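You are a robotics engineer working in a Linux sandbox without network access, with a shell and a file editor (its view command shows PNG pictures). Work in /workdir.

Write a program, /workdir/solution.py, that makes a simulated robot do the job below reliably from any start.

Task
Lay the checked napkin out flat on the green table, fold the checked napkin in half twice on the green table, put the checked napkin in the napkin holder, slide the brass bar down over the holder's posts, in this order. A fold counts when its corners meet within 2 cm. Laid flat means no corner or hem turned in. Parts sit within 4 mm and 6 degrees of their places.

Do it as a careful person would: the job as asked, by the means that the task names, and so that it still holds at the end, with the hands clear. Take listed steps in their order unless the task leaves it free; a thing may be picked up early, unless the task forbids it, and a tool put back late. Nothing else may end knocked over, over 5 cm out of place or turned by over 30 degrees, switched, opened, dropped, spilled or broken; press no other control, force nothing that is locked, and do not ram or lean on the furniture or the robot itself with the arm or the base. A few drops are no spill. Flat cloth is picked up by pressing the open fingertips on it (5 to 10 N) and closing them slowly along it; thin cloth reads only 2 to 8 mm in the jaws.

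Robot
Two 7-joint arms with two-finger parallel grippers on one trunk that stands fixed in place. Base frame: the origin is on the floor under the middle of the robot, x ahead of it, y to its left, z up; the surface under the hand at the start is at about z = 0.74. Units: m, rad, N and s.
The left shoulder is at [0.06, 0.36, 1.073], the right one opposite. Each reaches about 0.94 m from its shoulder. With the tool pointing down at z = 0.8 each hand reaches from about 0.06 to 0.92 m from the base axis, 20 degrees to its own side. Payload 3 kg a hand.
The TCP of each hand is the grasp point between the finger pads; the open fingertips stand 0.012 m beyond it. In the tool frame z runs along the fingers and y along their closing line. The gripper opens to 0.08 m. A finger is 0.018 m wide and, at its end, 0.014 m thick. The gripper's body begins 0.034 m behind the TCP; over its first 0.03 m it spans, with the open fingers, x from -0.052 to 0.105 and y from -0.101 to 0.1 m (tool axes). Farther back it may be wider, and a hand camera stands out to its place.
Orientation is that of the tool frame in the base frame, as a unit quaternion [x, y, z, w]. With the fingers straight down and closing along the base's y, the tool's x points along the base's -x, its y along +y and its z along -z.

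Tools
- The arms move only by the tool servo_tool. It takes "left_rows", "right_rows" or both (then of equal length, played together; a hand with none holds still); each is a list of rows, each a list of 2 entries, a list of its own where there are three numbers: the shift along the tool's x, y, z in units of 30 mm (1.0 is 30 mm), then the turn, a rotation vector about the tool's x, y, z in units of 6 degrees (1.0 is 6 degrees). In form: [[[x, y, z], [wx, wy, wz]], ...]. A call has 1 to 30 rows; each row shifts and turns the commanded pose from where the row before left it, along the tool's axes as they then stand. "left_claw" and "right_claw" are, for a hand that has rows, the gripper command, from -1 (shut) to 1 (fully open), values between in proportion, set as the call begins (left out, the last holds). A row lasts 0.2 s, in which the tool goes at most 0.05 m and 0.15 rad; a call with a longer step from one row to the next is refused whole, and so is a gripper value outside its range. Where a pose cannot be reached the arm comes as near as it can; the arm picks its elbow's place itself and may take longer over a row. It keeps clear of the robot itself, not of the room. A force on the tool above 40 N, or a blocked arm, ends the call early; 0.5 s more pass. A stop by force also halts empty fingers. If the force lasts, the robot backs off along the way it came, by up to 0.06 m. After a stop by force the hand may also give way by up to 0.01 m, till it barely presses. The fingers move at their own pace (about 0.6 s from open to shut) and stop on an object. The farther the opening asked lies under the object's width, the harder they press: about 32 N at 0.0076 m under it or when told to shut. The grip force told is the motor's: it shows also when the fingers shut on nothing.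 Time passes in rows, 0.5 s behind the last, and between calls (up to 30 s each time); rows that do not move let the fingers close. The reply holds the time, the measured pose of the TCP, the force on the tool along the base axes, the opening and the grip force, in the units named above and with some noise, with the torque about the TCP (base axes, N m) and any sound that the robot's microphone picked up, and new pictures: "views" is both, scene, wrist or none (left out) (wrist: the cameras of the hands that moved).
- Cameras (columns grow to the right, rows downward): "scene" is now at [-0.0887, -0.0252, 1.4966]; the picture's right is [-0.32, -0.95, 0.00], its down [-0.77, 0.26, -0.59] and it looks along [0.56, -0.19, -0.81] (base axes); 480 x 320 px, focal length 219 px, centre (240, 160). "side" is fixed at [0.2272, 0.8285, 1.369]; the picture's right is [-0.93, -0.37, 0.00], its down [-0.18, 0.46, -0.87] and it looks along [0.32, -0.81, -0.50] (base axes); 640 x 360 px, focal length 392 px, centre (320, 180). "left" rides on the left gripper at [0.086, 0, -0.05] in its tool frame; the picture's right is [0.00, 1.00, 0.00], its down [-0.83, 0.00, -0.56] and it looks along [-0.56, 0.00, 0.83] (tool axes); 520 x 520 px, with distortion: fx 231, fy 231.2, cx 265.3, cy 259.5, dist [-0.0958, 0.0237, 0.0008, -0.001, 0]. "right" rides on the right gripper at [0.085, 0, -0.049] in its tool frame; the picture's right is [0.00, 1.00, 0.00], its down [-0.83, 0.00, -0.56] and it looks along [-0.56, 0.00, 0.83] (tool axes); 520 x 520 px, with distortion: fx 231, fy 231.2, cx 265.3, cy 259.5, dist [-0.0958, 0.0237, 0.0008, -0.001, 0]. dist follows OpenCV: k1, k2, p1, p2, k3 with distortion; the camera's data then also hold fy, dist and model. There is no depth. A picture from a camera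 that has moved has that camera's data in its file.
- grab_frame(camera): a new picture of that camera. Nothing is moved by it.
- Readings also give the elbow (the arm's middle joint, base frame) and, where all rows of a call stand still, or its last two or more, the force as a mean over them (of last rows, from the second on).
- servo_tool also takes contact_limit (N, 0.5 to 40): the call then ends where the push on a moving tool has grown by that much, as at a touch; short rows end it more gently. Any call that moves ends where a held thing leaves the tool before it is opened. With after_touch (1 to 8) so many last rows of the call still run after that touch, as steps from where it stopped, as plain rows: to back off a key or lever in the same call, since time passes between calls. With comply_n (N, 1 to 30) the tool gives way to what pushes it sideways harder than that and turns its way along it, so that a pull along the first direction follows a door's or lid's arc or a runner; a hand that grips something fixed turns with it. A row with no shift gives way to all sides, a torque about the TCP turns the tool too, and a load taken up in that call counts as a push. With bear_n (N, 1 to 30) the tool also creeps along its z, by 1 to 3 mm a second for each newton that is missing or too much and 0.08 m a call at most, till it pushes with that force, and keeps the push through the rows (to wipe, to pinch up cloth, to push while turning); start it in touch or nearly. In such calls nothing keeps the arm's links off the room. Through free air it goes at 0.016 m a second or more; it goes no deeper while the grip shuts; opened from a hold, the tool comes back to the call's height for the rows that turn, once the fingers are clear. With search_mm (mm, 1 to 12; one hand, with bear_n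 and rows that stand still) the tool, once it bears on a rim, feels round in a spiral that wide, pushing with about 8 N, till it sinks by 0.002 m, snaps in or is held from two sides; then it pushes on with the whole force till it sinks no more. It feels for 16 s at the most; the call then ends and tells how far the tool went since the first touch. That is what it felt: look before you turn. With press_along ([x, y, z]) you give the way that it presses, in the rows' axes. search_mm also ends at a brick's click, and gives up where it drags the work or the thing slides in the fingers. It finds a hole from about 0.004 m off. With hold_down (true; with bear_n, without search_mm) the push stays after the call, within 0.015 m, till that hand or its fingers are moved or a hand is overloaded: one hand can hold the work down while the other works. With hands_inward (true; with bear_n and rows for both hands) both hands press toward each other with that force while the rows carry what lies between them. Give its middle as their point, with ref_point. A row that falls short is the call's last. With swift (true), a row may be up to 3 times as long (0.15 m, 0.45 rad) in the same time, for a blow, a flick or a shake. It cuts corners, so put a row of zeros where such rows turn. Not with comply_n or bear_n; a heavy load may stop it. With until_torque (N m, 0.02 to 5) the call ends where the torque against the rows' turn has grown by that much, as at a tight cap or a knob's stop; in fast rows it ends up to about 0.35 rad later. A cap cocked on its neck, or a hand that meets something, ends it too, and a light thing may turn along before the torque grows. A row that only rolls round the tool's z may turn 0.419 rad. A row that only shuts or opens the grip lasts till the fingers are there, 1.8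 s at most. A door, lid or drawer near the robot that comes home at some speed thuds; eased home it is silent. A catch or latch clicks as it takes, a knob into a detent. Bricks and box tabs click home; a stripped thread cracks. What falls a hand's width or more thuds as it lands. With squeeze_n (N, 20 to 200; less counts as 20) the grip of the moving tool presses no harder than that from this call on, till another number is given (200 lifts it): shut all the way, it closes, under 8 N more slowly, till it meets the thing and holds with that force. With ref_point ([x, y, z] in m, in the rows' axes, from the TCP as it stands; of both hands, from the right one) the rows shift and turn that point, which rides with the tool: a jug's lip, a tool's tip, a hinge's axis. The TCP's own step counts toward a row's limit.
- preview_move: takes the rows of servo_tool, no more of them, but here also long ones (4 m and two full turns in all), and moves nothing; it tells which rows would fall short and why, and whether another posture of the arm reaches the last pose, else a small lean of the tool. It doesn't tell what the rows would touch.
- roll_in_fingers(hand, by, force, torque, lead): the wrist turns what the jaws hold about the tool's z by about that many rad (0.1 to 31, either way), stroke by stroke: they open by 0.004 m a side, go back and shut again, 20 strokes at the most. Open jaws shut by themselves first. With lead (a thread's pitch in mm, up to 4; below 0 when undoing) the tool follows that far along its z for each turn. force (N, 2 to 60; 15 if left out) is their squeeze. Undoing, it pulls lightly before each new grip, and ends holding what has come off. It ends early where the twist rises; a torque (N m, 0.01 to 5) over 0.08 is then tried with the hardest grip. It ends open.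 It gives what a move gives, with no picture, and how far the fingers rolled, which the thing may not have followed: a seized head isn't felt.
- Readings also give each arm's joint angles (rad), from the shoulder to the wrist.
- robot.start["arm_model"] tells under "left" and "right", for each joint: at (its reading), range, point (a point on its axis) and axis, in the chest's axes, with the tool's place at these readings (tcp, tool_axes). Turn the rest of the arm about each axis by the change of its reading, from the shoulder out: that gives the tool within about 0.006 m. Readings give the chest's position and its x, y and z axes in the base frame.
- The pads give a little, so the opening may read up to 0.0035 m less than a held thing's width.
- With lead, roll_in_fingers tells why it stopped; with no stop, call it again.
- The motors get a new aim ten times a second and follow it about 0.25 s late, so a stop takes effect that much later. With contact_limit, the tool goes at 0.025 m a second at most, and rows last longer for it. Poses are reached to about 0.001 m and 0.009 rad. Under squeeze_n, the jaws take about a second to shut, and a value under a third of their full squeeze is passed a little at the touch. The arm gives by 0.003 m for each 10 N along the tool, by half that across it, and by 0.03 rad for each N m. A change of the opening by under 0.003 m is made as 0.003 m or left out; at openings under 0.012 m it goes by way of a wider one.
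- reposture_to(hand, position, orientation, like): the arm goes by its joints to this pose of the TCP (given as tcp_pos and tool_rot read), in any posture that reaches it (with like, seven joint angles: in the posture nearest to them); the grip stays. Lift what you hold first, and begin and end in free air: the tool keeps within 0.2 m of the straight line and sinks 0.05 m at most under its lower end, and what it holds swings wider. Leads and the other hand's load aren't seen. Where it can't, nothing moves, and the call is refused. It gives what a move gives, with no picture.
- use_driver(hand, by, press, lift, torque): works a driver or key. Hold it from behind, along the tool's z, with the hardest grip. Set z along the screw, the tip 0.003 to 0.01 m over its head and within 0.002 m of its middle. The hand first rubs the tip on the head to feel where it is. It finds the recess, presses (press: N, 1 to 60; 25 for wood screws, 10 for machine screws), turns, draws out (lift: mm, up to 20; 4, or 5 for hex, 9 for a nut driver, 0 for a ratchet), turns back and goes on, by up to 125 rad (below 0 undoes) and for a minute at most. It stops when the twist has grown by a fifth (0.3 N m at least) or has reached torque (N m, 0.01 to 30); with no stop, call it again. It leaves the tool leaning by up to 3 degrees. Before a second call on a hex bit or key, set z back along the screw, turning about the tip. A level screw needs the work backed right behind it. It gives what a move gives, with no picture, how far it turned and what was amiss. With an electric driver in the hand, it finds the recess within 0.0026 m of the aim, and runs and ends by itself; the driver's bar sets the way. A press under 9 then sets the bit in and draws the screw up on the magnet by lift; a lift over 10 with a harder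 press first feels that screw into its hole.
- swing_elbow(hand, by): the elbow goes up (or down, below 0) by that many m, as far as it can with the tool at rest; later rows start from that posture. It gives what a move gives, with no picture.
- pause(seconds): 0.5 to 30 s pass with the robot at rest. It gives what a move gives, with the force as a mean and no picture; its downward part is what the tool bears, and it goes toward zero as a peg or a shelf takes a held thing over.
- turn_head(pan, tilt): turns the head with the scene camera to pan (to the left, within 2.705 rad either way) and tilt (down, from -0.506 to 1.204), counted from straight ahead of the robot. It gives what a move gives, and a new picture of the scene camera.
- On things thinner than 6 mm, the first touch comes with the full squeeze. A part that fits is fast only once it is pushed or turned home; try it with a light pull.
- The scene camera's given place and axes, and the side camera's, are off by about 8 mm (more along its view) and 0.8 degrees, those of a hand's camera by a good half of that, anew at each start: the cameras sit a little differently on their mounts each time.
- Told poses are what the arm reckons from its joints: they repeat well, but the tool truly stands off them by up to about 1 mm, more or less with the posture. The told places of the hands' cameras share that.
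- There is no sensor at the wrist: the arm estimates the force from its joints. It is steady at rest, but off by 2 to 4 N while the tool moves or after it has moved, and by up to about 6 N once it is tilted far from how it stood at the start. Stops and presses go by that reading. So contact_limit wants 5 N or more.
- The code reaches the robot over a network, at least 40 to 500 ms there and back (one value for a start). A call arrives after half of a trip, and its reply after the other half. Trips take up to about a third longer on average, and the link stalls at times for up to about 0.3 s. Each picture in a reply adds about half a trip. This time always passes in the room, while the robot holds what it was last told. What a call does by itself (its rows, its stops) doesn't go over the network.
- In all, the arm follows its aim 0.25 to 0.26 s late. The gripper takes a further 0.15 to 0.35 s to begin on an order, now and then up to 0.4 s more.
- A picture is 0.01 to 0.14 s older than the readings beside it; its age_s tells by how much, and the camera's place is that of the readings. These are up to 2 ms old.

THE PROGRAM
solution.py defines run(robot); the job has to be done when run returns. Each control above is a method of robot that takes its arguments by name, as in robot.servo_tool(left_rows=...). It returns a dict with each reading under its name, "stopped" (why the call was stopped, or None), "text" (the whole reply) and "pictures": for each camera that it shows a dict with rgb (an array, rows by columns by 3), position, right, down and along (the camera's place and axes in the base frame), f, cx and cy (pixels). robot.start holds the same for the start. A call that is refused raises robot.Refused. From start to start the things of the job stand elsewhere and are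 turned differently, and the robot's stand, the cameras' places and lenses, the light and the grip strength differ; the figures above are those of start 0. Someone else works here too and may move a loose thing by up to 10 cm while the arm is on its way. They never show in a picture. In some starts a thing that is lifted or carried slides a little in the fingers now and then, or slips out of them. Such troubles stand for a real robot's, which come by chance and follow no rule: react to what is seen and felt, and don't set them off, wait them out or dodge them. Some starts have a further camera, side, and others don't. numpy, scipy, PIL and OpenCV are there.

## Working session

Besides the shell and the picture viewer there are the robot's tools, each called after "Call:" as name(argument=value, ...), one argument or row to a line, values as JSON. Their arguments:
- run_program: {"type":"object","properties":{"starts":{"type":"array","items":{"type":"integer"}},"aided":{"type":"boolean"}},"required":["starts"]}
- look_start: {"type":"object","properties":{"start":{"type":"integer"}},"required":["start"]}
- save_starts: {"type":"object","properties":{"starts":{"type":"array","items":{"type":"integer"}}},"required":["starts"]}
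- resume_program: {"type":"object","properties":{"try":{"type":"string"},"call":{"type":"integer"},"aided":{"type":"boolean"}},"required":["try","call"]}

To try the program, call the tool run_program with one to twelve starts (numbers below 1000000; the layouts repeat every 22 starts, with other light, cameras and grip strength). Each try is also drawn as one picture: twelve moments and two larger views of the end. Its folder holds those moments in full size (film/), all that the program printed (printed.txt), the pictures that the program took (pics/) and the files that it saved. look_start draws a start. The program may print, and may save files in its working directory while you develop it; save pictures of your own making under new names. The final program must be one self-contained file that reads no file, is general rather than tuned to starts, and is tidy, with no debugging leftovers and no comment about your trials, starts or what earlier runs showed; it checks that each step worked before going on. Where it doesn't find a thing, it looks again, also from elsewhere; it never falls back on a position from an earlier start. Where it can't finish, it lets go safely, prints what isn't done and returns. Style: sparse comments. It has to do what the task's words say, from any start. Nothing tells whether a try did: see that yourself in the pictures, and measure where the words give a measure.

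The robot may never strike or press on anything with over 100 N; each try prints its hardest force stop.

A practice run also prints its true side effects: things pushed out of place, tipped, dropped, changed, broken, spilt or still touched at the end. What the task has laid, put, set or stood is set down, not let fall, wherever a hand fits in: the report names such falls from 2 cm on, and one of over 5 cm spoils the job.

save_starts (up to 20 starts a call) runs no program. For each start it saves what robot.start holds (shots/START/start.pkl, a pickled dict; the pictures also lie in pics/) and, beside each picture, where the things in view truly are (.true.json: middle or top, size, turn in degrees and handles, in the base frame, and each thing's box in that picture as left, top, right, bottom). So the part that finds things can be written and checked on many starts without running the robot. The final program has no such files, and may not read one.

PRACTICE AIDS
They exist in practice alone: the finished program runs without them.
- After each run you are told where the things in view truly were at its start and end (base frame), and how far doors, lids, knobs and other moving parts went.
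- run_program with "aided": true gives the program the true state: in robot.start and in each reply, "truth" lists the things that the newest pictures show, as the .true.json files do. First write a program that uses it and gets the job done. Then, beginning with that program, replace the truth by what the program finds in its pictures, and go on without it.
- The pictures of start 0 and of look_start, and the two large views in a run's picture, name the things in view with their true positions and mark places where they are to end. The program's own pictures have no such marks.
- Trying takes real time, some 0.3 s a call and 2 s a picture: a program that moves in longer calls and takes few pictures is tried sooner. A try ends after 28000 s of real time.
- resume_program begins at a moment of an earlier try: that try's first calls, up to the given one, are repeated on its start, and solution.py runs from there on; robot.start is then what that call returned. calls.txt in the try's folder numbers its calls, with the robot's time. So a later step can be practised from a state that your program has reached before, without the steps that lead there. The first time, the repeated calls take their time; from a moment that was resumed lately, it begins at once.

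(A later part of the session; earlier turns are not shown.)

```bash
cd /workdir && cat src/vis.py src/shape.py src/hands.py
```

```text
class View:
    """A picture with its camera's place; 'blind' marks the pixels that the own gripper hides."""

    def __init__(self, pic, tcp=None, rot=None, gap=0.08):
        self.rgb = np.ascontiguousarray(pic["rgb"])
        self.p = np.array(pic["position"], float)
        self.R = Rot.from_matrix(np.array([pic["right"], pic["down"], pic["along"]], float).T).as_matrix()
        self.K = np.array([[pic["f"], 0, pic["cx"]], [0, pic.get("fy", pic["f"]), pic["cy"]], [0, 0, 1.0]])
        self.dist = np.array(pic.get("dist", np.zeros(5)), float)
        self.blind = np.zeros(self.rgb.shape[:2], np.uint8)
        if tcp is not None:
            g = gap / 2
            parts = [[(x, s * y, z) for x in (-0.016, 0.016) for y, z in shape] for s in (-1, 1) for shape in (
                [(g - 0.008, 0.018), (g + 0.02, 0.018), (g - 0.008, -0.02), (g + 0.028, -0.02)],
                [(g - 0.002, -0.01), (g + 0.026, -0.005), (g + 0.005, -0.05), (g + 0.05, -0.05)])]
            for part in parts:
                uv = self.project(tcp + rot.apply(part))[0]
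                cv2.fillConvexPoly(self.blind, cv2.convexHull(uv.round().astype(np.int32)), 1)
            self.blind[int(self.project(tcp + rot.apply([0.02, 0, -0.025]))[0][1]):] = 1

    def project(self, points):
        c = (np.asarray(points) - self.p) @ self.R
        z = np.maximum(c[..., 2], 1e-4)
        x, y = c[..., 0] / z, c[..., 1] / z
        r2 = np.minimum(x * x + y * y, 4.0)
        k1, k2, p1, p2, k3 = self.dist
        k = 1 + r2 * (k1 + r2 * (k2 + r2 * k3))
        u = x * k + 2 * p1 * x * y + p2 * (r2 + 2 * x * x)
        v = y * k + 2 * p2 * x * y + p1 * (r2 + 2 * y * y)
        uv = np.stack([self.K[0, 0] * u + self.K[0, 2], self.K[1, 1] * v + self.K[1, 2]], -1)
        return np.clip(uv, -2000, 2000), (c[..., 2] > 0.005) & (r2 < 4.0)

    def rays(self, uv):
        xy = cv2.undistortPointsIter(np.reshape(uv, (-1, 1, 2)).astype(float), self.K, self.dist, None, None,
                                     (cv2.TERM_CRITERIA_COUNT, 20, 0))[:, 0]
        d = np.c_[xy, np.ones(len(xy))] @ self.R.T
        return d / np.linalg.norm(d, axis=1, keepdims=True)

    def sample(self, points):
        uv, ahead = self.project(points)
        uv = uv.astype(np.float32)
        rgb = cv2.remap(self.rgb.astype(np.float32), uv, None, cv2.INTER_LINEAR)
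        blind = cv2.remap(self.blind, uv, None, cv2.INTER_NEAREST, borderMode=cv2.BORDER_CONSTANT, borderValue=1)
        return rgb, ahead & (blind == 0)


class Grid:
    """A level raster; rows run along x and columns along y."""

    def __init__(self, centre, size, res):
        self.res = res
        self.shape = tuple(int(s / res) for s in np.broadcast_to(size, 2))
        self.origin = np.array(centre[:2], float) - res * (np.array(self.shape) - 1) / 2
        self.xy = self.origin + res * np.stack(np.indices(self.shape), -1)

    def at(self, z):
        return np.dstack([self.xy, np.full(self.shape, z)])

    def world(self, col_row):
        return self.origin + self.res * np.asarray(col_row, float)[..., ::-1]

    def pixel(self, xy):
        return ((np.asarray(xy)[..., :2] - self.origin) / self.res)[..., ::-1]


def disc(radius):
    return cv2.getStructuringElement(cv2.MORPH_ELLIPSE, (2 * int(radius) + 1,) * 2)


def grow(mask, radius):
    return cv2.dilate(mask.astype(np.uint8), disc(radius)) > 0


def shrink(mask, radius):
    return cv2.erode(mask.astype(np.uint8), disc(radius)) > 0


def hues(rgb):
    rgb = np.asarray(rgb, np.float32) + 3
    return np.log(rgb[..., 0] / rgb[..., 1]), np.log(rgb[..., 2] / rgb[..., 1])


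def table_hue(view):
    red, blue = hues(cv2.blur(view.rgb, (5, 5)))
    green = (red < -0.06) & (blue < -0.02) & (view.blind == 0) & (view.rgb[..., 1] > 30)
    if green.sum() < 500:
        return -0.18, -0.25
    return np.median(red[green]), np.median(blue[green])


def cloth_mask(view, grid, z):
    """The napkin's silhouette on a level raster, and the cells of the raster that the view covers."""
    rgb, seen = view.sample(grid.at(z))
    red0, blue0 = table_hue(view)
    red, blue = hues(cv2.GaussianBlur(rgb, (0, 0), 0.0008 / grid.res))
    red, blue = red - red0, blue - blue0
    checks = seen & (red > 0.65) & (blue > 0.1 - 0.2 * red) & (rgb[..., 0] > 30)
    checks = grow(shrink(checks, 0.002 / grid.res + 0.5), 0.002 / grid.res + 0.5)
    wood = cv2.blur(blue, (5, 5)) < -0.12 - 0.1 * red
    near = grow(checks, 0.03 / grid.res)
    body = shrink(grow(checks, 0.02 / grid.res), 0.02 / grid.res)
    mask = seen & near & ((red > 0.14) | (body & (rgb[..., 0] > 245))) & (body | ~wood)
    mask = shrink(grow(shrink(mask, 1), 4), 3)
    labels, n = ndimage.label(mask)
    if not (checks & mask).any():
        return np.zeros_like(mask), seen
    best = np.argmax(np.bincount(labels[checks & mask]))
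    return ndimage.binary_fill_holes(labels == best), seen


SIDE = 0.33
BITE = 0.06


class Outline:
    """The napkin's silhouette as a closed line (anticlockwise, 2 mm steps), with the run of its checks."""

    def __init__(self, view, centre, z, size=(0.7, 0.9)):
        self.grid = grid = Grid(centre, size, 0.0015)
        self.mask, seen = cloth_mask(view, grid, z)
        self.area = self.mask.sum() * grid.res ** 2
        self.found = self.area > 0.002
        if not self.found:
            return
        seen[[0, -1]] = seen[:, [0, -1]] = False
        self.whole = not (grow(self.mask, 2) & ~seen).any()
        self.centre = grid.xy[self.mask].mean(0)
        self.rgb = view.sample(grid.at(z))[0]
        line = max(cv2.findContours(self.mask.astype(np.uint8), cv2.RETR_EXTERNAL, cv2.CHAIN_APPROX_NONE)[0], key=len)
        line = ndimage.gaussian_filter1d(grid.world(line[:, 0]), 1.0, axis=0, mode="wrap")
        if cross(line, np.roll(line, -1, 0)).sum() < 0:
            line = line[::-1]
        line = np.vstack([line, line[:1]])
        run = np.r_[0, np.cumsum(np.linalg.norm(np.diff(line, axis=0), axis=1))]
        self.line = np.stack([np.interp(np.arange(0, run[-1], 0.002), run, c) for c in line.T], 1)
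        self.depth = (ndimage.distance_transform_edt(self.mask) - ndimage.distance_transform_edt(~self.mask)) * grid.res
        self.stripes = np.sqrt(np.maximum(hues(self.rgb)[0] - table_hue(view)[0] - 0.15, 0))
        xx, xy, yy = (ndimage.gaussian_filter(self.stripes, 2, order=order) for order in ((2, 0), (1, 1), (0, 2)))
        weave = (xx - yy + 2j * xy) ** 2 * (self.depth > 0.007)
        self.weave = ndimage.gaussian_filter(weave, 7) / (ndimage.gaussian_filter(np.abs(weave), 7) + 1e-12)

    def read(self, image, xy):
        col, row = np.moveaxis(self.grid.pixel(xy), -1, 0)
        return ndimage.map_coordinates(image, [np.atleast_1d(row), np.atleast_1d(col)], order=1)

    def askew(self, xy, direction):
        """The angle between a direction and the checks at these places, in degrees."""
        return abs(wrap(np.degrees(np.angle(self.read(self.weave, xy).mean())) / 4 - heading(direction), 90))

    def tips(self):
        """The convex vertices; 'score' tells how much each looks like one of the napkin's own corners."""
        line, n = self.line, len(self.line)
        back, ahead = np.roll(line, 11, 0) - line, np.roll(line, -11, 0) - line
        angle = np.degrees(np.arctan2(cross(ahead, back), (ahead * back).sum(1))) % 360
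        tips = []
        for i in np.flatnonzero((angle <= ndimage.minimum_filter1d(angle, 19, mode="wrap")) & (angle < 158)):
            arms = [line[(i + s * np.arange(3, 19)) % n] for s in (1, -1)]
            (p, a, bend_a), (q, b, bend_b) = fit_line(arms[0]), fit_line(arms[1])
            opening = np.degrees(np.arctan2(cross(a, b), a @ b)) % 360
            at = p + a * cross(q - p, b) / cross(a, b) if 40 < opening < 140 else line[i]
            blunt = norm(at - line[i])
            at = at if blunt < 0.008 else line[i]
            inward = towards(heading(a) + opening / 2)
            skew = np.hypot(self.askew(at + 0.025 * a + 0.012 * inward, a), self.askew(at + 0.025 * b + 0.012 * inward, b))
            cost = ((opening - 90) / 20) ** 2 + (skew / 20) ** 2 + (blunt / 0.009) ** 2 + ((bend_a + bend_b) / 0.005) ** 2
            tips.append(dict(at=at, index=i, ahead=a, back=b, inward=inward, opening=opening, score=np.exp(-cost)))
        return tips

    def hems(self, tips):
        """Pairs of tips with the cloth to the left of their chord, and the log odds that one whole hem joins them."""
        line, n, cells = self.line, len(self.line), self.grid.xy[self.mask]
        tangent = (np.roll(line, -6, 0) - np.roll(line, 6, 0)) @ [1, 1j]
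        tangent /= np.abs(tangent) + 1e-9
        along_checks = (self.read(self.weave, line + 0.014 * np.c_[-tangent.imag, tangent.real]) / tangent ** 4).real
        bulk = [np.sum(np.linalg.norm(cells - tip["at"], axis=1) < 0.06) * self.grid.res ** 2 / (np.pi * 0.03 ** 2) for tip in tips]
        for a, bulk_a in zip(tips, bulk):
            for b, bulk_b in zip(tips, bulk):
                arc = (a["index"] + np.arange((b["index"] - a["index"]) % n)) % n
                along = unit(b["at"] - a["at"])
                if 0.19 < norm(b["at"] - a["at"]) < 0.42 and np.mean(cross(cells - a["at"], along) > 0) < 0.35:
                    bulge = max(cross(line[arc] - a["at"], along).max(), 0)
                    yield a, b, (1.1 + 1.7 * (a["score"] + b["score"]) - 1.45 * (bulk_a + bulk_b) - 19 * bulge
                                 - 14 * abs(0.002 * len(arc) - SIDE) + 1.8 * along_checks[arc[8:-8]].mean())

    def bite(self, target, closing):
        """The place near the target where both open fingertips stand well on the cloth."""
        shifts = np.mgrid[-0.04:0.041:0.002, -0.04:0.041:0.002].reshape(2, -1).T
        cost = np.linalg.norm(shifts, axis=1)
        for side in (-1, 1):
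            cost += 1.5 * np.maximum(0.008 - self.read(self.depth, target + shifts + side * (BITE / 2 + 0.005) * towards(closing)), 0)
        return target + shifts[cost.argmin()]

    def inside(self, start, way, depth):
        """The first place on a ray that lies this deep within the outline."""
        ray = start + np.outer(np.arange(0, 0.15, 0.001), way)
        return ray[np.argmax(self.read(self.depth, ray) >= depth)]

    def box(self):
        """The corners of the smallest rectangle round the outline, anticlockwise."""
        corners = cv2.boxPoints(cv2.minAreaRect((self.line * 1000).astype(np.float32))).astype(float) / 1000
        return corners if cross(corners[1] - corners[0], corners[2] - corners[1]) > 0 else corners[::-1]


def cross(a, b):
    return a[..., 0] * b[..., 1] - a[..., 1] * b[..., 0]


def fit_line(points):
    middle = points.mean(0)
    along = np.linalg.svd(points - middle, full_matrices=False)[2][0]
    along = along if along @ (points[-1] - points[0]) > 0 else -along
    return middle, along, np.std(cross(points - middle, along))


def reach_lean(hand, p):
    """How far the fingers must lean outward (or, below 0, inward) for the wrist to stay within the arm's span."""
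    r = norm(p[:2] - SHOULDER[hand])
    for degrees in sorted(range(-30, 51), key=abs):
        s, c = np.sin(np.radians(degrees)), np.cos(np.radians(degrees))
        if 0.245 < np.hypot(r - 0.207 * s - 0.088 * c, p[2] + 0.207 * c - 0.088 * s - 1.073) < 0.688:
            return degrees
    return None


def comfortable(hand, p, yaw):
    """The yaw nearest to this one that leaves the last joint some room at p."""
    middle = heading(p[:2] - SHOULDER[hand]) + WRIST_MIDDLE[hand]
    return middle + float(np.clip(wrap(yaw - middle), -138, 138))


def either_way(hand, p, closing):
    """Of the two yaws that close the jaws along this heading, the one that is easier on the wrist."""
    middle = heading(p[:2] - SHOULDER[hand]) + WRIST_MIDDLE[hand]
    return middle + wrap(closing - 90 - middle, 180)


def stance(hand, p, yaw, partner=None):
    """The rotation at p with this yaw, leaning about the closing line for reach, and toward a partner hand's place."""
    out = unit(p[:2] - SHOULDER[hand])
    lean = reach_lean(hand, p)
    lean = 45 if lean is None else lean
    share = out @ towards(yaw)
    if abs(share) < 0.6 and lean:
        return tool(yaw, out * lean)
    lean = np.clip(lean / share, -45, 45) if lean else 0
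    if partner is not None:
        sense = np.sign((partner[:2] - p[:2]) @ towards(yaw))
        lean = lean if sense * lean < 0 else sense * max(sense * lean, 14)
    return tool(yaw, towards(yaw) * lean)


def tip_at(xy, z, rot):
    """The TCP's place when the middle of the fingertips' lowest edge is at this place."""
    along, side = rot.apply(UP), rot.apply([1, 0, 0])
    return xyz(xy, z) - 0.012 * along + UP * 0.009 * abs(side[2])
```

```bash
cd /workdir && cat src/job.py
```

```text
class Failed(Exception):
    pass


class Job:
    def __init__(self, robot):
        self.bot = Bot(robot)
        self.table_z = 0.74
        self.missed = []
        self.released = []
        self.trailing = None

    def find_layout(self):
        board = np.array(thing(self.bot, 'slim maple board')['centre'])
        self.holder = board[:2] + [0.037, 0]
        self.front = board[0] - 0.19
        self.end = board[1] - 0.86
        self.angle = 20.0
        self.near = np.array([self.holder[0] / 2 + 0.37, self.holder[1] - 0.19]) - SIDE * towards(self.angle)
        self.last_seen = np.array(thing(self.bot, 'checked napkin')['centre'])[:2]

    def arcs(self, goals, height=0.13):
        """Up, across and down to the goals."""
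        ways = {}
        for hand, (p, rot) in goals.items():
            here = self.bot.pos(hand)
            top = self.table_z + height
            out = here[:2] - SHOULDER[hand]
            ways[hand] = [(xyz(SHOULDER[hand] + unit(out) * max(norm(out), 0.34), max(here[2], top)), None),
                          (xyz(p, max(p[2], top)), rot), (p, rot)]
        return ways

    def travel(self, goals, **args):
        return self.bot.move(self.arcs(goals), **args)

    def go(self, hand, p, rot, **args):
        """Takes an empty hand to a pose in free air, and untwists the arm where that is needed."""
        arrived = self.travel({hand: (p, rot)}, **args)
        if not arrived or abs(self.bot.s[hand + "_joint angles"][2]) > 0.6:
            log('REPOSTURE', hand, arrived)
            arrived = self.bot.reposture(hand, p, rot) or arrived
        return arrived

    def park_left(self, aside=0.1):
        p = xyz(self.holder + [-0.03, aside], self.table_z + 0.27)
        if norm(self.bot.pos("left") - p) > 0.01:
            self.go("left", p, tool(-100), left_claw=1)

    def look(self, xy, height=0.38, yaw=0.0, tilt=0.0):
        rot = tool(yaw, (tilt - 16) * towards(yaw))
        self.go("right", xyz(xy, self.table_z + height) - rot.apply([0.086, 0, -0.05]), rot, right_claw=1)
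        return self.bot.view("right")

    def overhead(self, xy, most=0.66):
        """The place nearest to xy over which the right camera can stand."""
        out = xy - SHOULDER["right"]
        return SHOULDER["right"] + unit(out) * np.clip(norm(out), 0.34, most)

    def calibrate(self, xy):
        """Finds how the right camera sits off its told place, from two views turned by half a turn against each other."""
        bot, grid, plans = self.bot, Grid(xy, 0.3, 0.001), []
        for turn in (180, 0):
            yaw = heading(xy - SHOULDER["right"]) - 45 + turn
            rgb = self.look(xy, yaw=yaw).sample(grid.at(self.table_z))[0]
            plans.append(hues(cv2.GaussianBlur(rgb, (0, 0), 1))[0])
        match = cv2.matchTemplate(plans[0], plans[1][40:-40, 40:-40], cv2.TM_CCOEFF_NORMED)
        shift = (np.array(np.unravel_index(match.argmax(), match.shape)) - 40) * grid.res / 2
        if match.max() > 0.7:
            bot.mount["right"] += bot.rot("right").inv().apply(xyz(shift, 0))
        log('CAL', match.max(), bot.mount["right"])

    def survey(self):
        self.park_left()
        for height in (0.38, 0.42, 0.5):
            xy = self.overhead(self.last_seen)
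            shape = Outline(self.look(xy, height), xy, self.table_z + 0.002)
            if shape.found:
                self.last_seen = shape.centre
                if shape.whole:
                    break
        corners(self.bot)
        return shape

    def clear_of_holder(self, p, rot):
        points = [xyz(self.holder + [x, y], self.table_z + z) for x, y, z in
                  [(0, s * 0.119, h) for s in (-1, 1) for h in (0.05, 0.08)]
                  + [(x, s * 0.125, 0.04) for s in (-1, 1) for x in np.linspace(-0.113, 0.113, 7)]]
        x, y, z = rot.inv().apply(points - p).T
        body = (z < -0.026) & (((abs(x) < 0.06) & (abs(y) < 0.11)) | ((x > 0) & (x < 0.12) & (abs(y) < 0.045)))
        fingers = (abs(x) < 0.02) & (abs(y) < 0.06)
        return not (body | fingers).any()

    def grip(self, hand, xy, yaw, partner=None):
        """The fingertips' place and the rotation for a pinch on the table, or None if the hand can't get there."""
        p = xyz(xy, self.table_z + 0.012)
        lean = reach_lean(hand, p)
        if lean is None or lean > 27 or xy[0] < self.front + 0.02:
            return None
        rot = stance(hand, p, yaw, partner)
        if abs(rot.apply([0, 1, 0])[2]) > 0.03 or norm(yaw_lean(rot)[1]) > 29 or not self.clear_of_holder(p, rot):
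            return None
        return np.array(xy), rot

    def single_grip(self, shape, target, closing):
        xy = shape.bite(target, closing)
        yaw = either_way("right", xy, closing)
        return self.grip("right", xy, yaw) or self.grip("right", xy, comfortable("right", xy, yaw + 180))

    def over(self, grips, height):
        return {hand: (tip_at(xy, self.table_z + height, rot), rot) for hand, (xy, rot) in grips.items()}

    def reachable(self, grips):
        """Tells whether the arms can take these grips without meeting each other."""
        if not all(grips.values()):
            return False
        arcs = self.arcs(self.over(grips, 0.06))
        return self.bot.can({hand: arcs[hand] + [pose] for hand, pose in self.over(grips, 0.006).items()})

    def touch(self, grips, opening, press):
        """Sets the fingertips on the cloth with this force."""
        bot = self.bot
        if not self.travel(self.over(grips, 0.06), **claws(grips, opening)):
            return False
        bot.move(self.over(grips, 0.006), step=0.015)
        bot.move(self.over(grips, 0.001), step=0.002)
        for _ in range(8):
            lack = {hand: press - bot.force(hand)[2] for hand in grips}
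            if all(abs(f) < 1 + 0.15 * press for f in lack.values()):
                break
            bot.move({hand: (bot.pos(hand) - np.clip(0.00022 * f, -0.003, 0.003) * UP, None) for hand, f in lack.items()}, step=0.001)
        return True

    def pinch(self, grips, opening=BITE, press=8, anchor=None):
        """With an anchor, a level direction, the finger on that side stays put while the other one comes to it."""
        bot = self.bot
        held = self.touch(grips, opening, press)
        if held:
            st(bot, 'bear'); snap(bot, grips, 'bear')
            for gap in np.arange(opening - 0.012, 0.005, -0.012) if anchor is not None else ():
                bot.move({hand: [(bot.pos(hand) + xyz(s * anchor, 0), None) for s in (0.002, 0.004, 0.006, 0.006)] for hand in grips},
                         bear_n=press, **claws(grips, gap))
            for _ in range(4):
                if not bot.still(grips, 1, bear_n=press, **claws(grips, 0))["stopped"] and all(bot.gap(hand) < 0.012 for hand in grips):
                    break
                log('   again')
            st(bot, 'shut')
            bot.move({hand: (bot.pos(hand) + 0.03 * UP, None) for hand in grips}, step=0.01, **claws(grips, 0)); st(bot, 'lift')
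        empty = [xy for hand, (xy, _) in grips.items() if not (held and self.holds(hand))]
        if empty:
            self.missed += empty; snap(bot, grips, 'miss')
            if held:
                bot.move({hand: (tip_at(xy, self.table_z + 0.004, rot), rot) for hand, (xy, rot) in grips.items()}, step=0.01)
            self.let_go(list(grips))
        return not empty

    def holds(self, hand):
        return self.bot.gap(hand) > 0.0008

    def let_go(self, hands, opening=0.07, away=(0, 0)):
        bot = self.bot
        away = xyz(away, 0)
        snap(bot, hands, 'down')
        bot.still(hands, 1, **claws(hands, opening))
        bot.move({hand: [(bot.pos(hand) + 0.015 * away + 0.01 * UP, None), (bot.pos(hand) + 0.03 * away + 0.05 * UP, None)]
                  for hand in hands}, step=0.02)
        snap(bot, hands, 'free')
        if len(hands) == 2:
            self.part()

    def part(self):
        bot = self.bot
        bot.move({"left": (bot.pos("left") + [0.02, 0.06, 0.07], None), "right": (bot.pos("right") + [0.02, -0.03, 0.07], None)})

    def doubt(self, xy):
        return sum(norm(xy - other) < 0.015 for other in self.missed)

    def trail(self, shape, tips):
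        """Lifts the napkin by one tip and lays it down trailing, with that tip where the left hand reaches it."""
        bot = self.bot
        options = []
        for tip in tips:
            grip = self.single_grip(shape, tip["at"] + 0.045 * tip["inward"], heading(tip["inward"]))
            if grip:
                cramped = max(0.45 - norm(grip[0] - SHOULDER["right"]), 0)
                options.append((tip["score"] + 3 * norm(tip["at"] - shape.centre) - 0.5 * self.doubt(grip[0]) - 3 * cramped, grip, tip))
        _, grip, tip = max(options, key=lambda option: option[0])
        draw(shape, tips, 'trail', [grip[0]])
        if not self.pinch({"right": grip}):
            return
        way, end = towards(-65), self.holder + [-0.01, -0.225]
        stations = [xyz(end + s * way, self.table_z + z) for s, z in ((0.46, 0.46), (0.38, 0.37), (0.13, 0.09), (0.04, 0.03), (0, 0.017))]
        poses = [(p, stance("right", p, 115)) for p in stations]
        bot.move({"right": [(bot.pos("right") + 0.2 * UP, None), poses[0]]})
        bot.move({"right": poses[1:]}, step=0.035); st(bot, 'trail')
        self.released, self.trailing = [(bot.pos("right")[:2], tip["score"])], None
        self.let_go(["right"])
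        self.last_seen = end + 0.17 * way

    def pairs(self, shape, tips):
        """Ways to hold the napkin in two hands, the most promising first."""
        found = []
        for a, b, odds in shape.hems(tips):
            along = unit(b["at"] - a["at"])
            inward = towards(heading(along) + 90)
            if self.trailing is not None:
                odds -= (1.5 if shape.area > 0.6 * SIDE ** 2 else 0.5) * (inward @ self.trailing)
            neat = (shape.area > 0.55 * SIDE ** 2 and abs(norm(b["at"] - a["at"]) - SIDE) < 0.03 and odds > 0.5
                    and inward @ towards(self.angle) > 0.5)
            for inset in (0.07,) if neat else (0.04, 0.055, 0.07):
                ends = [(tip["at"] + 0.024 * sense * along + inset * inward, tip["score"]) for tip, sense in ((a, 1), (b, -1))]
                ends, scores = zip(*sorted(ends, key=lambda end: -end[0] @ towards(self.angle + 80)))
                grips = self.double_grip(shape, ends)
                if all(grips.values()) or shape.area < 0.55 * SIDE ** 2:
                    break
            odds -= 1.5 * sum(self.doubt(grip[0]) for grip in grips.values() if grip)
            found.append(dict(odds=odds, neat=neat, ends=ends, scores=scores, grips=grips, body=np.sign(cross(ends[1] - ends[0], inward))))
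        return sorted(found, key=lambda pair: -pair["odds"] - 1.2 * all(pair["grips"].values()))

    def double_grip(self, shape, ends, slack=(0, 15, -15, 30, -30)):
        """Grips at both ends that close across the line between them, with the cameras facing apart where they can."""
        chord = heading(ends[1] - ends[0])
        grips = dict.fromkeys(HANDS)
        for hand, end, other, yaws in zip(HANDS, ends, ends[::-1], ((chord, chord - 180), (chord + 180, chord))):
            for yaw in (comfortable(hand, end, yaw + off) for off in slack for yaw in yaws):
                if not grips[hand] and abs(wrap(yaw - chord, 180)) < max(slack) + 5 and self.grip(hand, end, yaw, other):
                    grips[hand] = self.grip(hand, shape.bite(end, yaw + 90) if shape else end, yaw, other)
        if (not -135 < chord < -20 or norm(ends[1] - SHOULDER["right"]) < 0.38
                or (all(grips.values()) and norm(grips["left"][0] - grips["right"][0]) < 0.17)):
            return dict.fromkeys(HANDS)
        return grips

    def abreast(self, stations):
        """Ways for both hands through stations: the left fingertips' place and height, and the heading to the right ones."""
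        bot = self.bot
        chord = (bot.pos("right") + bot.rot("right").apply(0.012 * UP) - bot.pos("left") - bot.rot("left").apply(0.012 * UP))[:2]
        ways = {hand: [] for hand in HANDS}
        for left, z, across in stations:
            ends = (left, left + norm(chord) * towards(across))
            for hand, xy, other in zip(HANDS, ends, ends[::-1]):
                p = xyz(xy, self.table_z + z + 0.012)
                yaw = yaw_lean(bot.rot(hand))[0] + across - heading(chord)
                rot = stance(hand, p, comfortable(hand, p, yaw), other)
                ways[hand].append((tip_at(xy, self.table_z + z, rot), rot))
        return ways

    def carry(self, stations, **args):
        return self.bot.move(self.abreast(stations), **args)

    def raise_taut(self, height, most):
        """Lifts what both hands hold, clear of each other, and draws the right hand away until it is taut."""
        bot = self.bot
        left, chord = bot.pos("left")[:2], (bot.pos("right") - bot.pos("left"))[:2]
        clear = self.near + 0.2 * towards(self.angle)
        self.carry([(left + 0.3 * (clear - left), 0.4 * height, heading(chord)), (clear, height, self.angle - 90)]); st(bot, 'up')
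        chord = (bot.pos("right") - bot.pos("left"))[:2]
        if most > norm(chord):
            bot.move({"right": (bot.pos("right") + xyz(unit(chord) * (most - norm(chord)), 0), None)}, step=0.01, contact_limit=6); st(bot, 'taut')
            log('   span %.3f -> %.3f' % (norm(chord), norm((bot.pos("right") - bot.pos("left"))[:2])), bot.force('left'), bot.force('right'))
            bot.move({"right": (bot.pos("right") - xyz(0.01 * unit(chord), 0), None)})

    def spread(self, pair):
        """Hangs the napkin between both hands and lays it down again, with the hem that they hold leading."""
        bot = self.bot
        if not self.pinch(pair["grips"]):
            return
        u, w, across = towards(self.angle), towards(self.angle - 90), self.angle - 90
        self.raise_taut(0.3 if pair["neat"] else 0.35, 0.32 if pair["neat"] else 0.41)
        if pair["neat"]:
            way = ((0.41, 0.29), (0.36, 0.235), (0.29, 0.195), (0.18, 0.08), (0.13, 0.06), (0.14, 0.03), (0.175, 0.002))
        elif pair["body"] > 0:
            way = ((0.39, 0.34), (0.32, 0.27), (0.25, 0.225), (0.11, 0.07), (0.07, 0.025), (0.04, 0.005))
        else:
            way = ((-0.02, 0.35), (0.06, 0.28), (0.15, 0.23), (0.26, 0.07), (0.285, 0.025), (0.3, 0.005))
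        stations = [(self.near + 0.024 * w + s * u, z, across) for s, z in way]
        while not bot.can(self.abreast(stations[:1])) and norm(stations[0][0] - stations[1][0]) > 0.025:
            stations[0] = (stations[0][0] + 0.02 * unit(stations[1][0] - stations[0][0]),) + stations[0][1:]
        self.carry(stations[:1], step=0.035); st(bot, 'hang')
        self.carry(stations[1:], step=0.025); st(bot, 'laid')
        if pair["neat"]:
            self.smooth_out(-u)
            self.released = []
        else:
            self.released = [(bot.pos(hand)[:2], score) for hand, score in zip(HANDS, pair["scores"])]
            self.let_go(HANDS, away=-pair["body"] * u)
        self.trailing = pair["body"] * u
        self.last_seen = self.near + SIDE / 2 * (u + w)

    def smooth_out(self, way):
        """Presses the held hem on the table, draws the slack out behind it and opens the pleats."""
        bot = self.bot
        way = xyz(way, 0)
        bot.still(HANDS, 3, bear_n=7); snap(bot, HANDS, 't2')
        bot.move({hand: (bot.pos(hand) + 0.06 * way, None) for hand in HANDS}, step=0.0125, bear_n=7)
        bot.move({hand: (bot.pos(hand) + 0.025 * way, None) for hand in HANDS}, step=0.007, bear_n=7, **claws(HANDS, 0.05)); st(bot, 'smooth')
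        self.let_go(HANDS, 0.05)

    def press_grips(self, places):
        """Poses in which both hands can press on these places at once."""
        options = {}
        for hand, other in (HANDS, HANDS[::-1]):
            xy = places[hand]
            toward = heading(xy - SHOULDER[hand]) if hand == "left" else heading(places[other] - xy)
            grips = (self.grip(hand, xy, comfortable(hand, xy, toward + turn), places[other]) for turn in (0, 180, 30, -30, 210, 150))
            options[hand] = [grip for grip in grips if grip][:2]
        for left in options["left"]:
            for right in options["right"]:
                if self.reachable({"left": left, "right": right}):
                    return {"left": left, "right": right}
        return None

    def corners(self, shape):
        """The outline's near left, near right, far right and far left corner."""
        box = shape.box()
        first = np.argmin(box @ towards(self.angle - 45))
        return np.array([shape.line[np.argmax(shape.line @ (box[i] - box[i - 2]))] for i in np.arange(first, first + 4) % 4])

    def tug(self, shape, tried):
        """Holds the napkin down and draws the near corner that falls short most to where the far hem says it belongs."""
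        corners = self.corners(shape)
        along = unit(corners[2] - corners[3])
        down = towards(heading(along) - 90)
        middle = (corners[2] + corners[3]) / 2
        shifts = [middle + SIDE * (down + side * along / 2) - corner for side, corner in zip((-1, 1), corners)]
        outs = [unit(down + side * along) for side in (-1, 1)]
        for i in sorted((0, 1), key=lambda i: -(shifts[i] @ outs[i]) / (1 + 2 * tried.count(i))):
            hand, other = HANDS[i], HANDS[1 - i]
            if shifts[i] @ outs[i] < 0.006 or tried.count(i) > 1:
                continue
            tried.append(i)
            at = shape.inside(corners[i], -outs[i], 0.011)
            for reach, turn in ((0.36, 15), (0.36, 0), (0.3, 15), (0.3, 0), (0.3, -15), (0.24, 0), (0.24, -20)):
                anchor = at + reach * towards(heading(-outs[i]) + turn * (1 - 2 * i))
                grips = shape.read(shape.depth, anchor)[0] > 0.015 and self.press_grips({hand: at, other: anchor})
                if grips:
                    log('   tug', hand, at, anchor, shifts[i]); draw(shape, [], 'tug' + hand[0], [at, anchor, at + shifts[i]])
                    self.stroke(grips, {hand: shifts[i] + 0.005 * outs[i], other: (0, 0)}, opening=0.004, press=7)
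                    self.part()
                    return True
        return False

    def fetch(self, shape, pair):
        """Draws the napkin over the table by one end of the pair until both hands can reach the pair."""
        bot = self.bot
        for s in np.arange(0.04, 0.3, 0.02):
            for (xy, other), score in zip((pair["ends"], pair["ends"][::-1]), pair["scores"]):
                out, axle = heading(xy - shape.centre), xy + 1.33 * (shape.centre - xy)
                for turn in (0, -20, 20, -40, 40, -60, 60, -80, 80):
                    goal = xy + s * towards(out + turn)
                    follower = goal + norm(other - xy) * towards(heading(other - xy) + heading(goal - axle) - out)
                    if not (goal[1] < self.holder[1] - 0.22 and norm(goal - SHOULDER["right"]) > 0.33 and -120 < heading(follower - goal) < -35
                            and reach_lean("left", xyz(goal + [0.015, -0.015], self.table_z + 0.012)) == 0
                            and all(self.double_grip(None, [goal, follower]).values())):
                        continue
                    grip = self.single_grip(shape, xy, heading(other - xy) + 90)
                    if not grip or self.doubt(grip[0]):
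                        continue
                    if self.pinch({"right": grip}):
                        rot = tool(comfortable("right", goal, yaw_lean(grip[1])[0] + wrap(heading(goal - axle) - out)))
                        bot.move({"right": [(tip_at(goal, self.table_z + z, rot), rot) for z in (0.015, 0.004)]}, step=0.02)
                        self.released, self.trailing = [(goal, score)], None
                        self.let_go(["right"], away=unit(goal - axle))
                        self.last_seen = shape.centre + goal - xy
                    return True
        return False

    def stroke(self, grips, shifts, opening=0.08, press=5):
        """Presses the fingertips on the cloth and draws it over the table."""
        bot = self.bot
        if self.touch(grips, opening, press):
            bot.move({hand: (bot.pos(hand) + xyz(shifts[hand], 0), None) for hand in grips}, step=0.01, bear_n=press); st(bot, 'drawn')
            bot.move({hand: (bot.pos(hand) + 0.05 * UP, None) for hand in grips}, step=0.025)

    def is_flat(self, shape):
        corners = self.corners(shape)
        sides = np.linalg.norm(corners - np.roll(corners, 1, 0), axis=1)
        diagonals = np.linalg.norm(corners[:2] - corners[2:], axis=1)
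        log('flat?', sides, diagonals, shape.area / SIDE ** 2)
        return sides.min() > SIDE - 0.014 and diagonals.min() > 1.414 * SIDE - 0.022 and shape.area > 0.96 * SIDE ** 2

    def flatten(self, tries=14):
        stale, tugged = 0, None
        for attempt in range(tries + 1):
            shape = self.survey()
            tips = shape.tips()
            for xy, score in self.released:
                tip = min(tips, key=lambda tip: norm(tip["at"] - xy) - 0.3 * norm(tip["at"] - shape.centre))
                tip["score"] = max(tip["score"], 0.8 * score)
            share = shape.area / SIDE ** 2
            log('SURVEY', attempt, 'area %.3f' % share)
            if self.is_flat(shape) or attempt == tries:
                draw(shape, tips, 'end')
                return shape if share > 0.9 else None
            if tugged is not None and share > 0.6 and self.tug(shape, tugged):
                continue
            tugged = None
            least = (-3.5, -2.5, -1.5, 0, 0.5)[min(stale, 4)] if share < 0.55 else -3 if stale < 8 else 1
            for pair in self.pairs(shape, tips)[:5]:
                log('pair', {k: v for k, v in pair.items() if k not in ('grips', 'scores')}, [bool(g) for g in pair['grips'].values()])
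                if pair["odds"] < least:
                    continue
                SNAP[1] = pair['neat']
                if self.reachable(pair["grips"]):
                    draw(shape, tips, ('neat' if pair['neat'] else 'near' if pair['body'] > 0 else 'far') + '%.1f' % pair['odds'], [g[0] for g in pair['grips'].values()])
                    self.spread(pair)
                    tugged = [] if pair["neat"] else None
                elif pair["odds"] < -1 or not self.fetch(shape, pair):
                    continue
                else:
                    draw(shape, tips, 'fetch%.1f' % pair['odds'], pair['ends'])
                stale += 1
                break
            else:
                SNAP[1] = False
                self.trail(shape, tips)
                stale = 0

    def fold_once(self, shape):
        """Pinches the napkin up along its middle line, so that the halves hang together, and lays them down."""
        box = shape.box()
        middles = (box + np.roll(box, 1, 0)) / 2
        u, w, across = towards(self.angle), towards(self.angle - 90), self.angle - 90
        first = np.argmin(middles @ w)
        left, right = middles[first], middles[first - 2]
        along = unit(right - left)
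        grips = self.double_grip(shape, [left + 0.025 * along, right - 0.025 * along], slack=(0,))
        if not all(grips.values()) or not self.pinch(grips):
            return False
        self.raise_taut(0.18, 0)
        end = self.near + 0.21 * u + 0.025 * w
        self.carry([(end + 0.21 * u, 0.17, across)]); st(self.bot, 'hang')
        self.carry([(end + s * u, z, across) for s, z in ((0.14, 0.09), (0.06, 0.03), (0.04, 0.015), (0, 0.004))], step=0.025)
        self.let_go(HANDS, opening=0.03, away=-u)
        self.last_seen = end + 0.06 * u + 0.14 * w
        return True

    def fold_again(self, shape):
        bot = self.bot
        box = shape.box()
        along = max(box[1] - box[0], box[2] - box[1], key=norm)
        xy, rot = self.grip("right", box.mean(0), wrap(heading(along) + 90 - 20, 180) + 20)
        if not self.pinch({"right": (xy, rot)}, press=18):
            return False
        end, rot = np.array([0.62, -0.42]), tool(90)
        bot.move({"right": [(xyz(xy, self.table_z + 0.2), None), (xyz(end + [0.2, 0], self.table_z + 0.19), rot)]}, step=0.025, turn=5); st(bot, 'hang'); scene(bot)
        bot.move({"right": [(xyz(end + [s, 0], self.table_z + 0.012 + z), rot)
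                            for s, z in ((0.14, 0.09), (0.06, 0.03), (0.04, 0.015), (0, 0.005))]}, step=0.025); st(bot, 'laid')
        self.let_go(["right"], opening=0.03, away=(-1, 0))
        self.last_seen = end + [0.06, 0]
        return True

    def stow(self, shape):
        """Takes the folded napkin by its last fold, which faces the robot, and lays it into the holder."""
        bot = self.bot
        self.park_left(0.4)
        box = shape.box()
        middles = (box + np.roll(box, 1, 0)) / 2
        fold = middles[middles[:, 0].argmin()]
        way = unit(box.mean(0) - fold)
        xy, rot = self.grip("right", fold + 0.022 * way, heading(way) + 90)
        if not self.pinch({"right": (xy, rot)}, press=12, anchor=way):
            return False
        snap(bot, ['right'], 'held')
        rot = tool(90)
        floor = self.table_z + 0.016 + 0.012
        bot.move({"right": [(xyz(xy, self.table_z + 0.29), None), (xyz(self.holder + [0.09, 0], self.table_z + 0.29), rot)]}, step=0.03); st(bot, 'hang'); scene(bot); snap(bot, ['right'], 'over')
        bot.move({"right": [(xyz(self.holder + [s, 0], floor + z), rot) for s, z in ((0.1, 0.15), (0.06, 0.105), (-0.02, 0.03), (-0.055, 0.01))]}, step=0.02); st(bot, 'laid')
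        self.let_go(["right"], opening=0.025)
        return True
```

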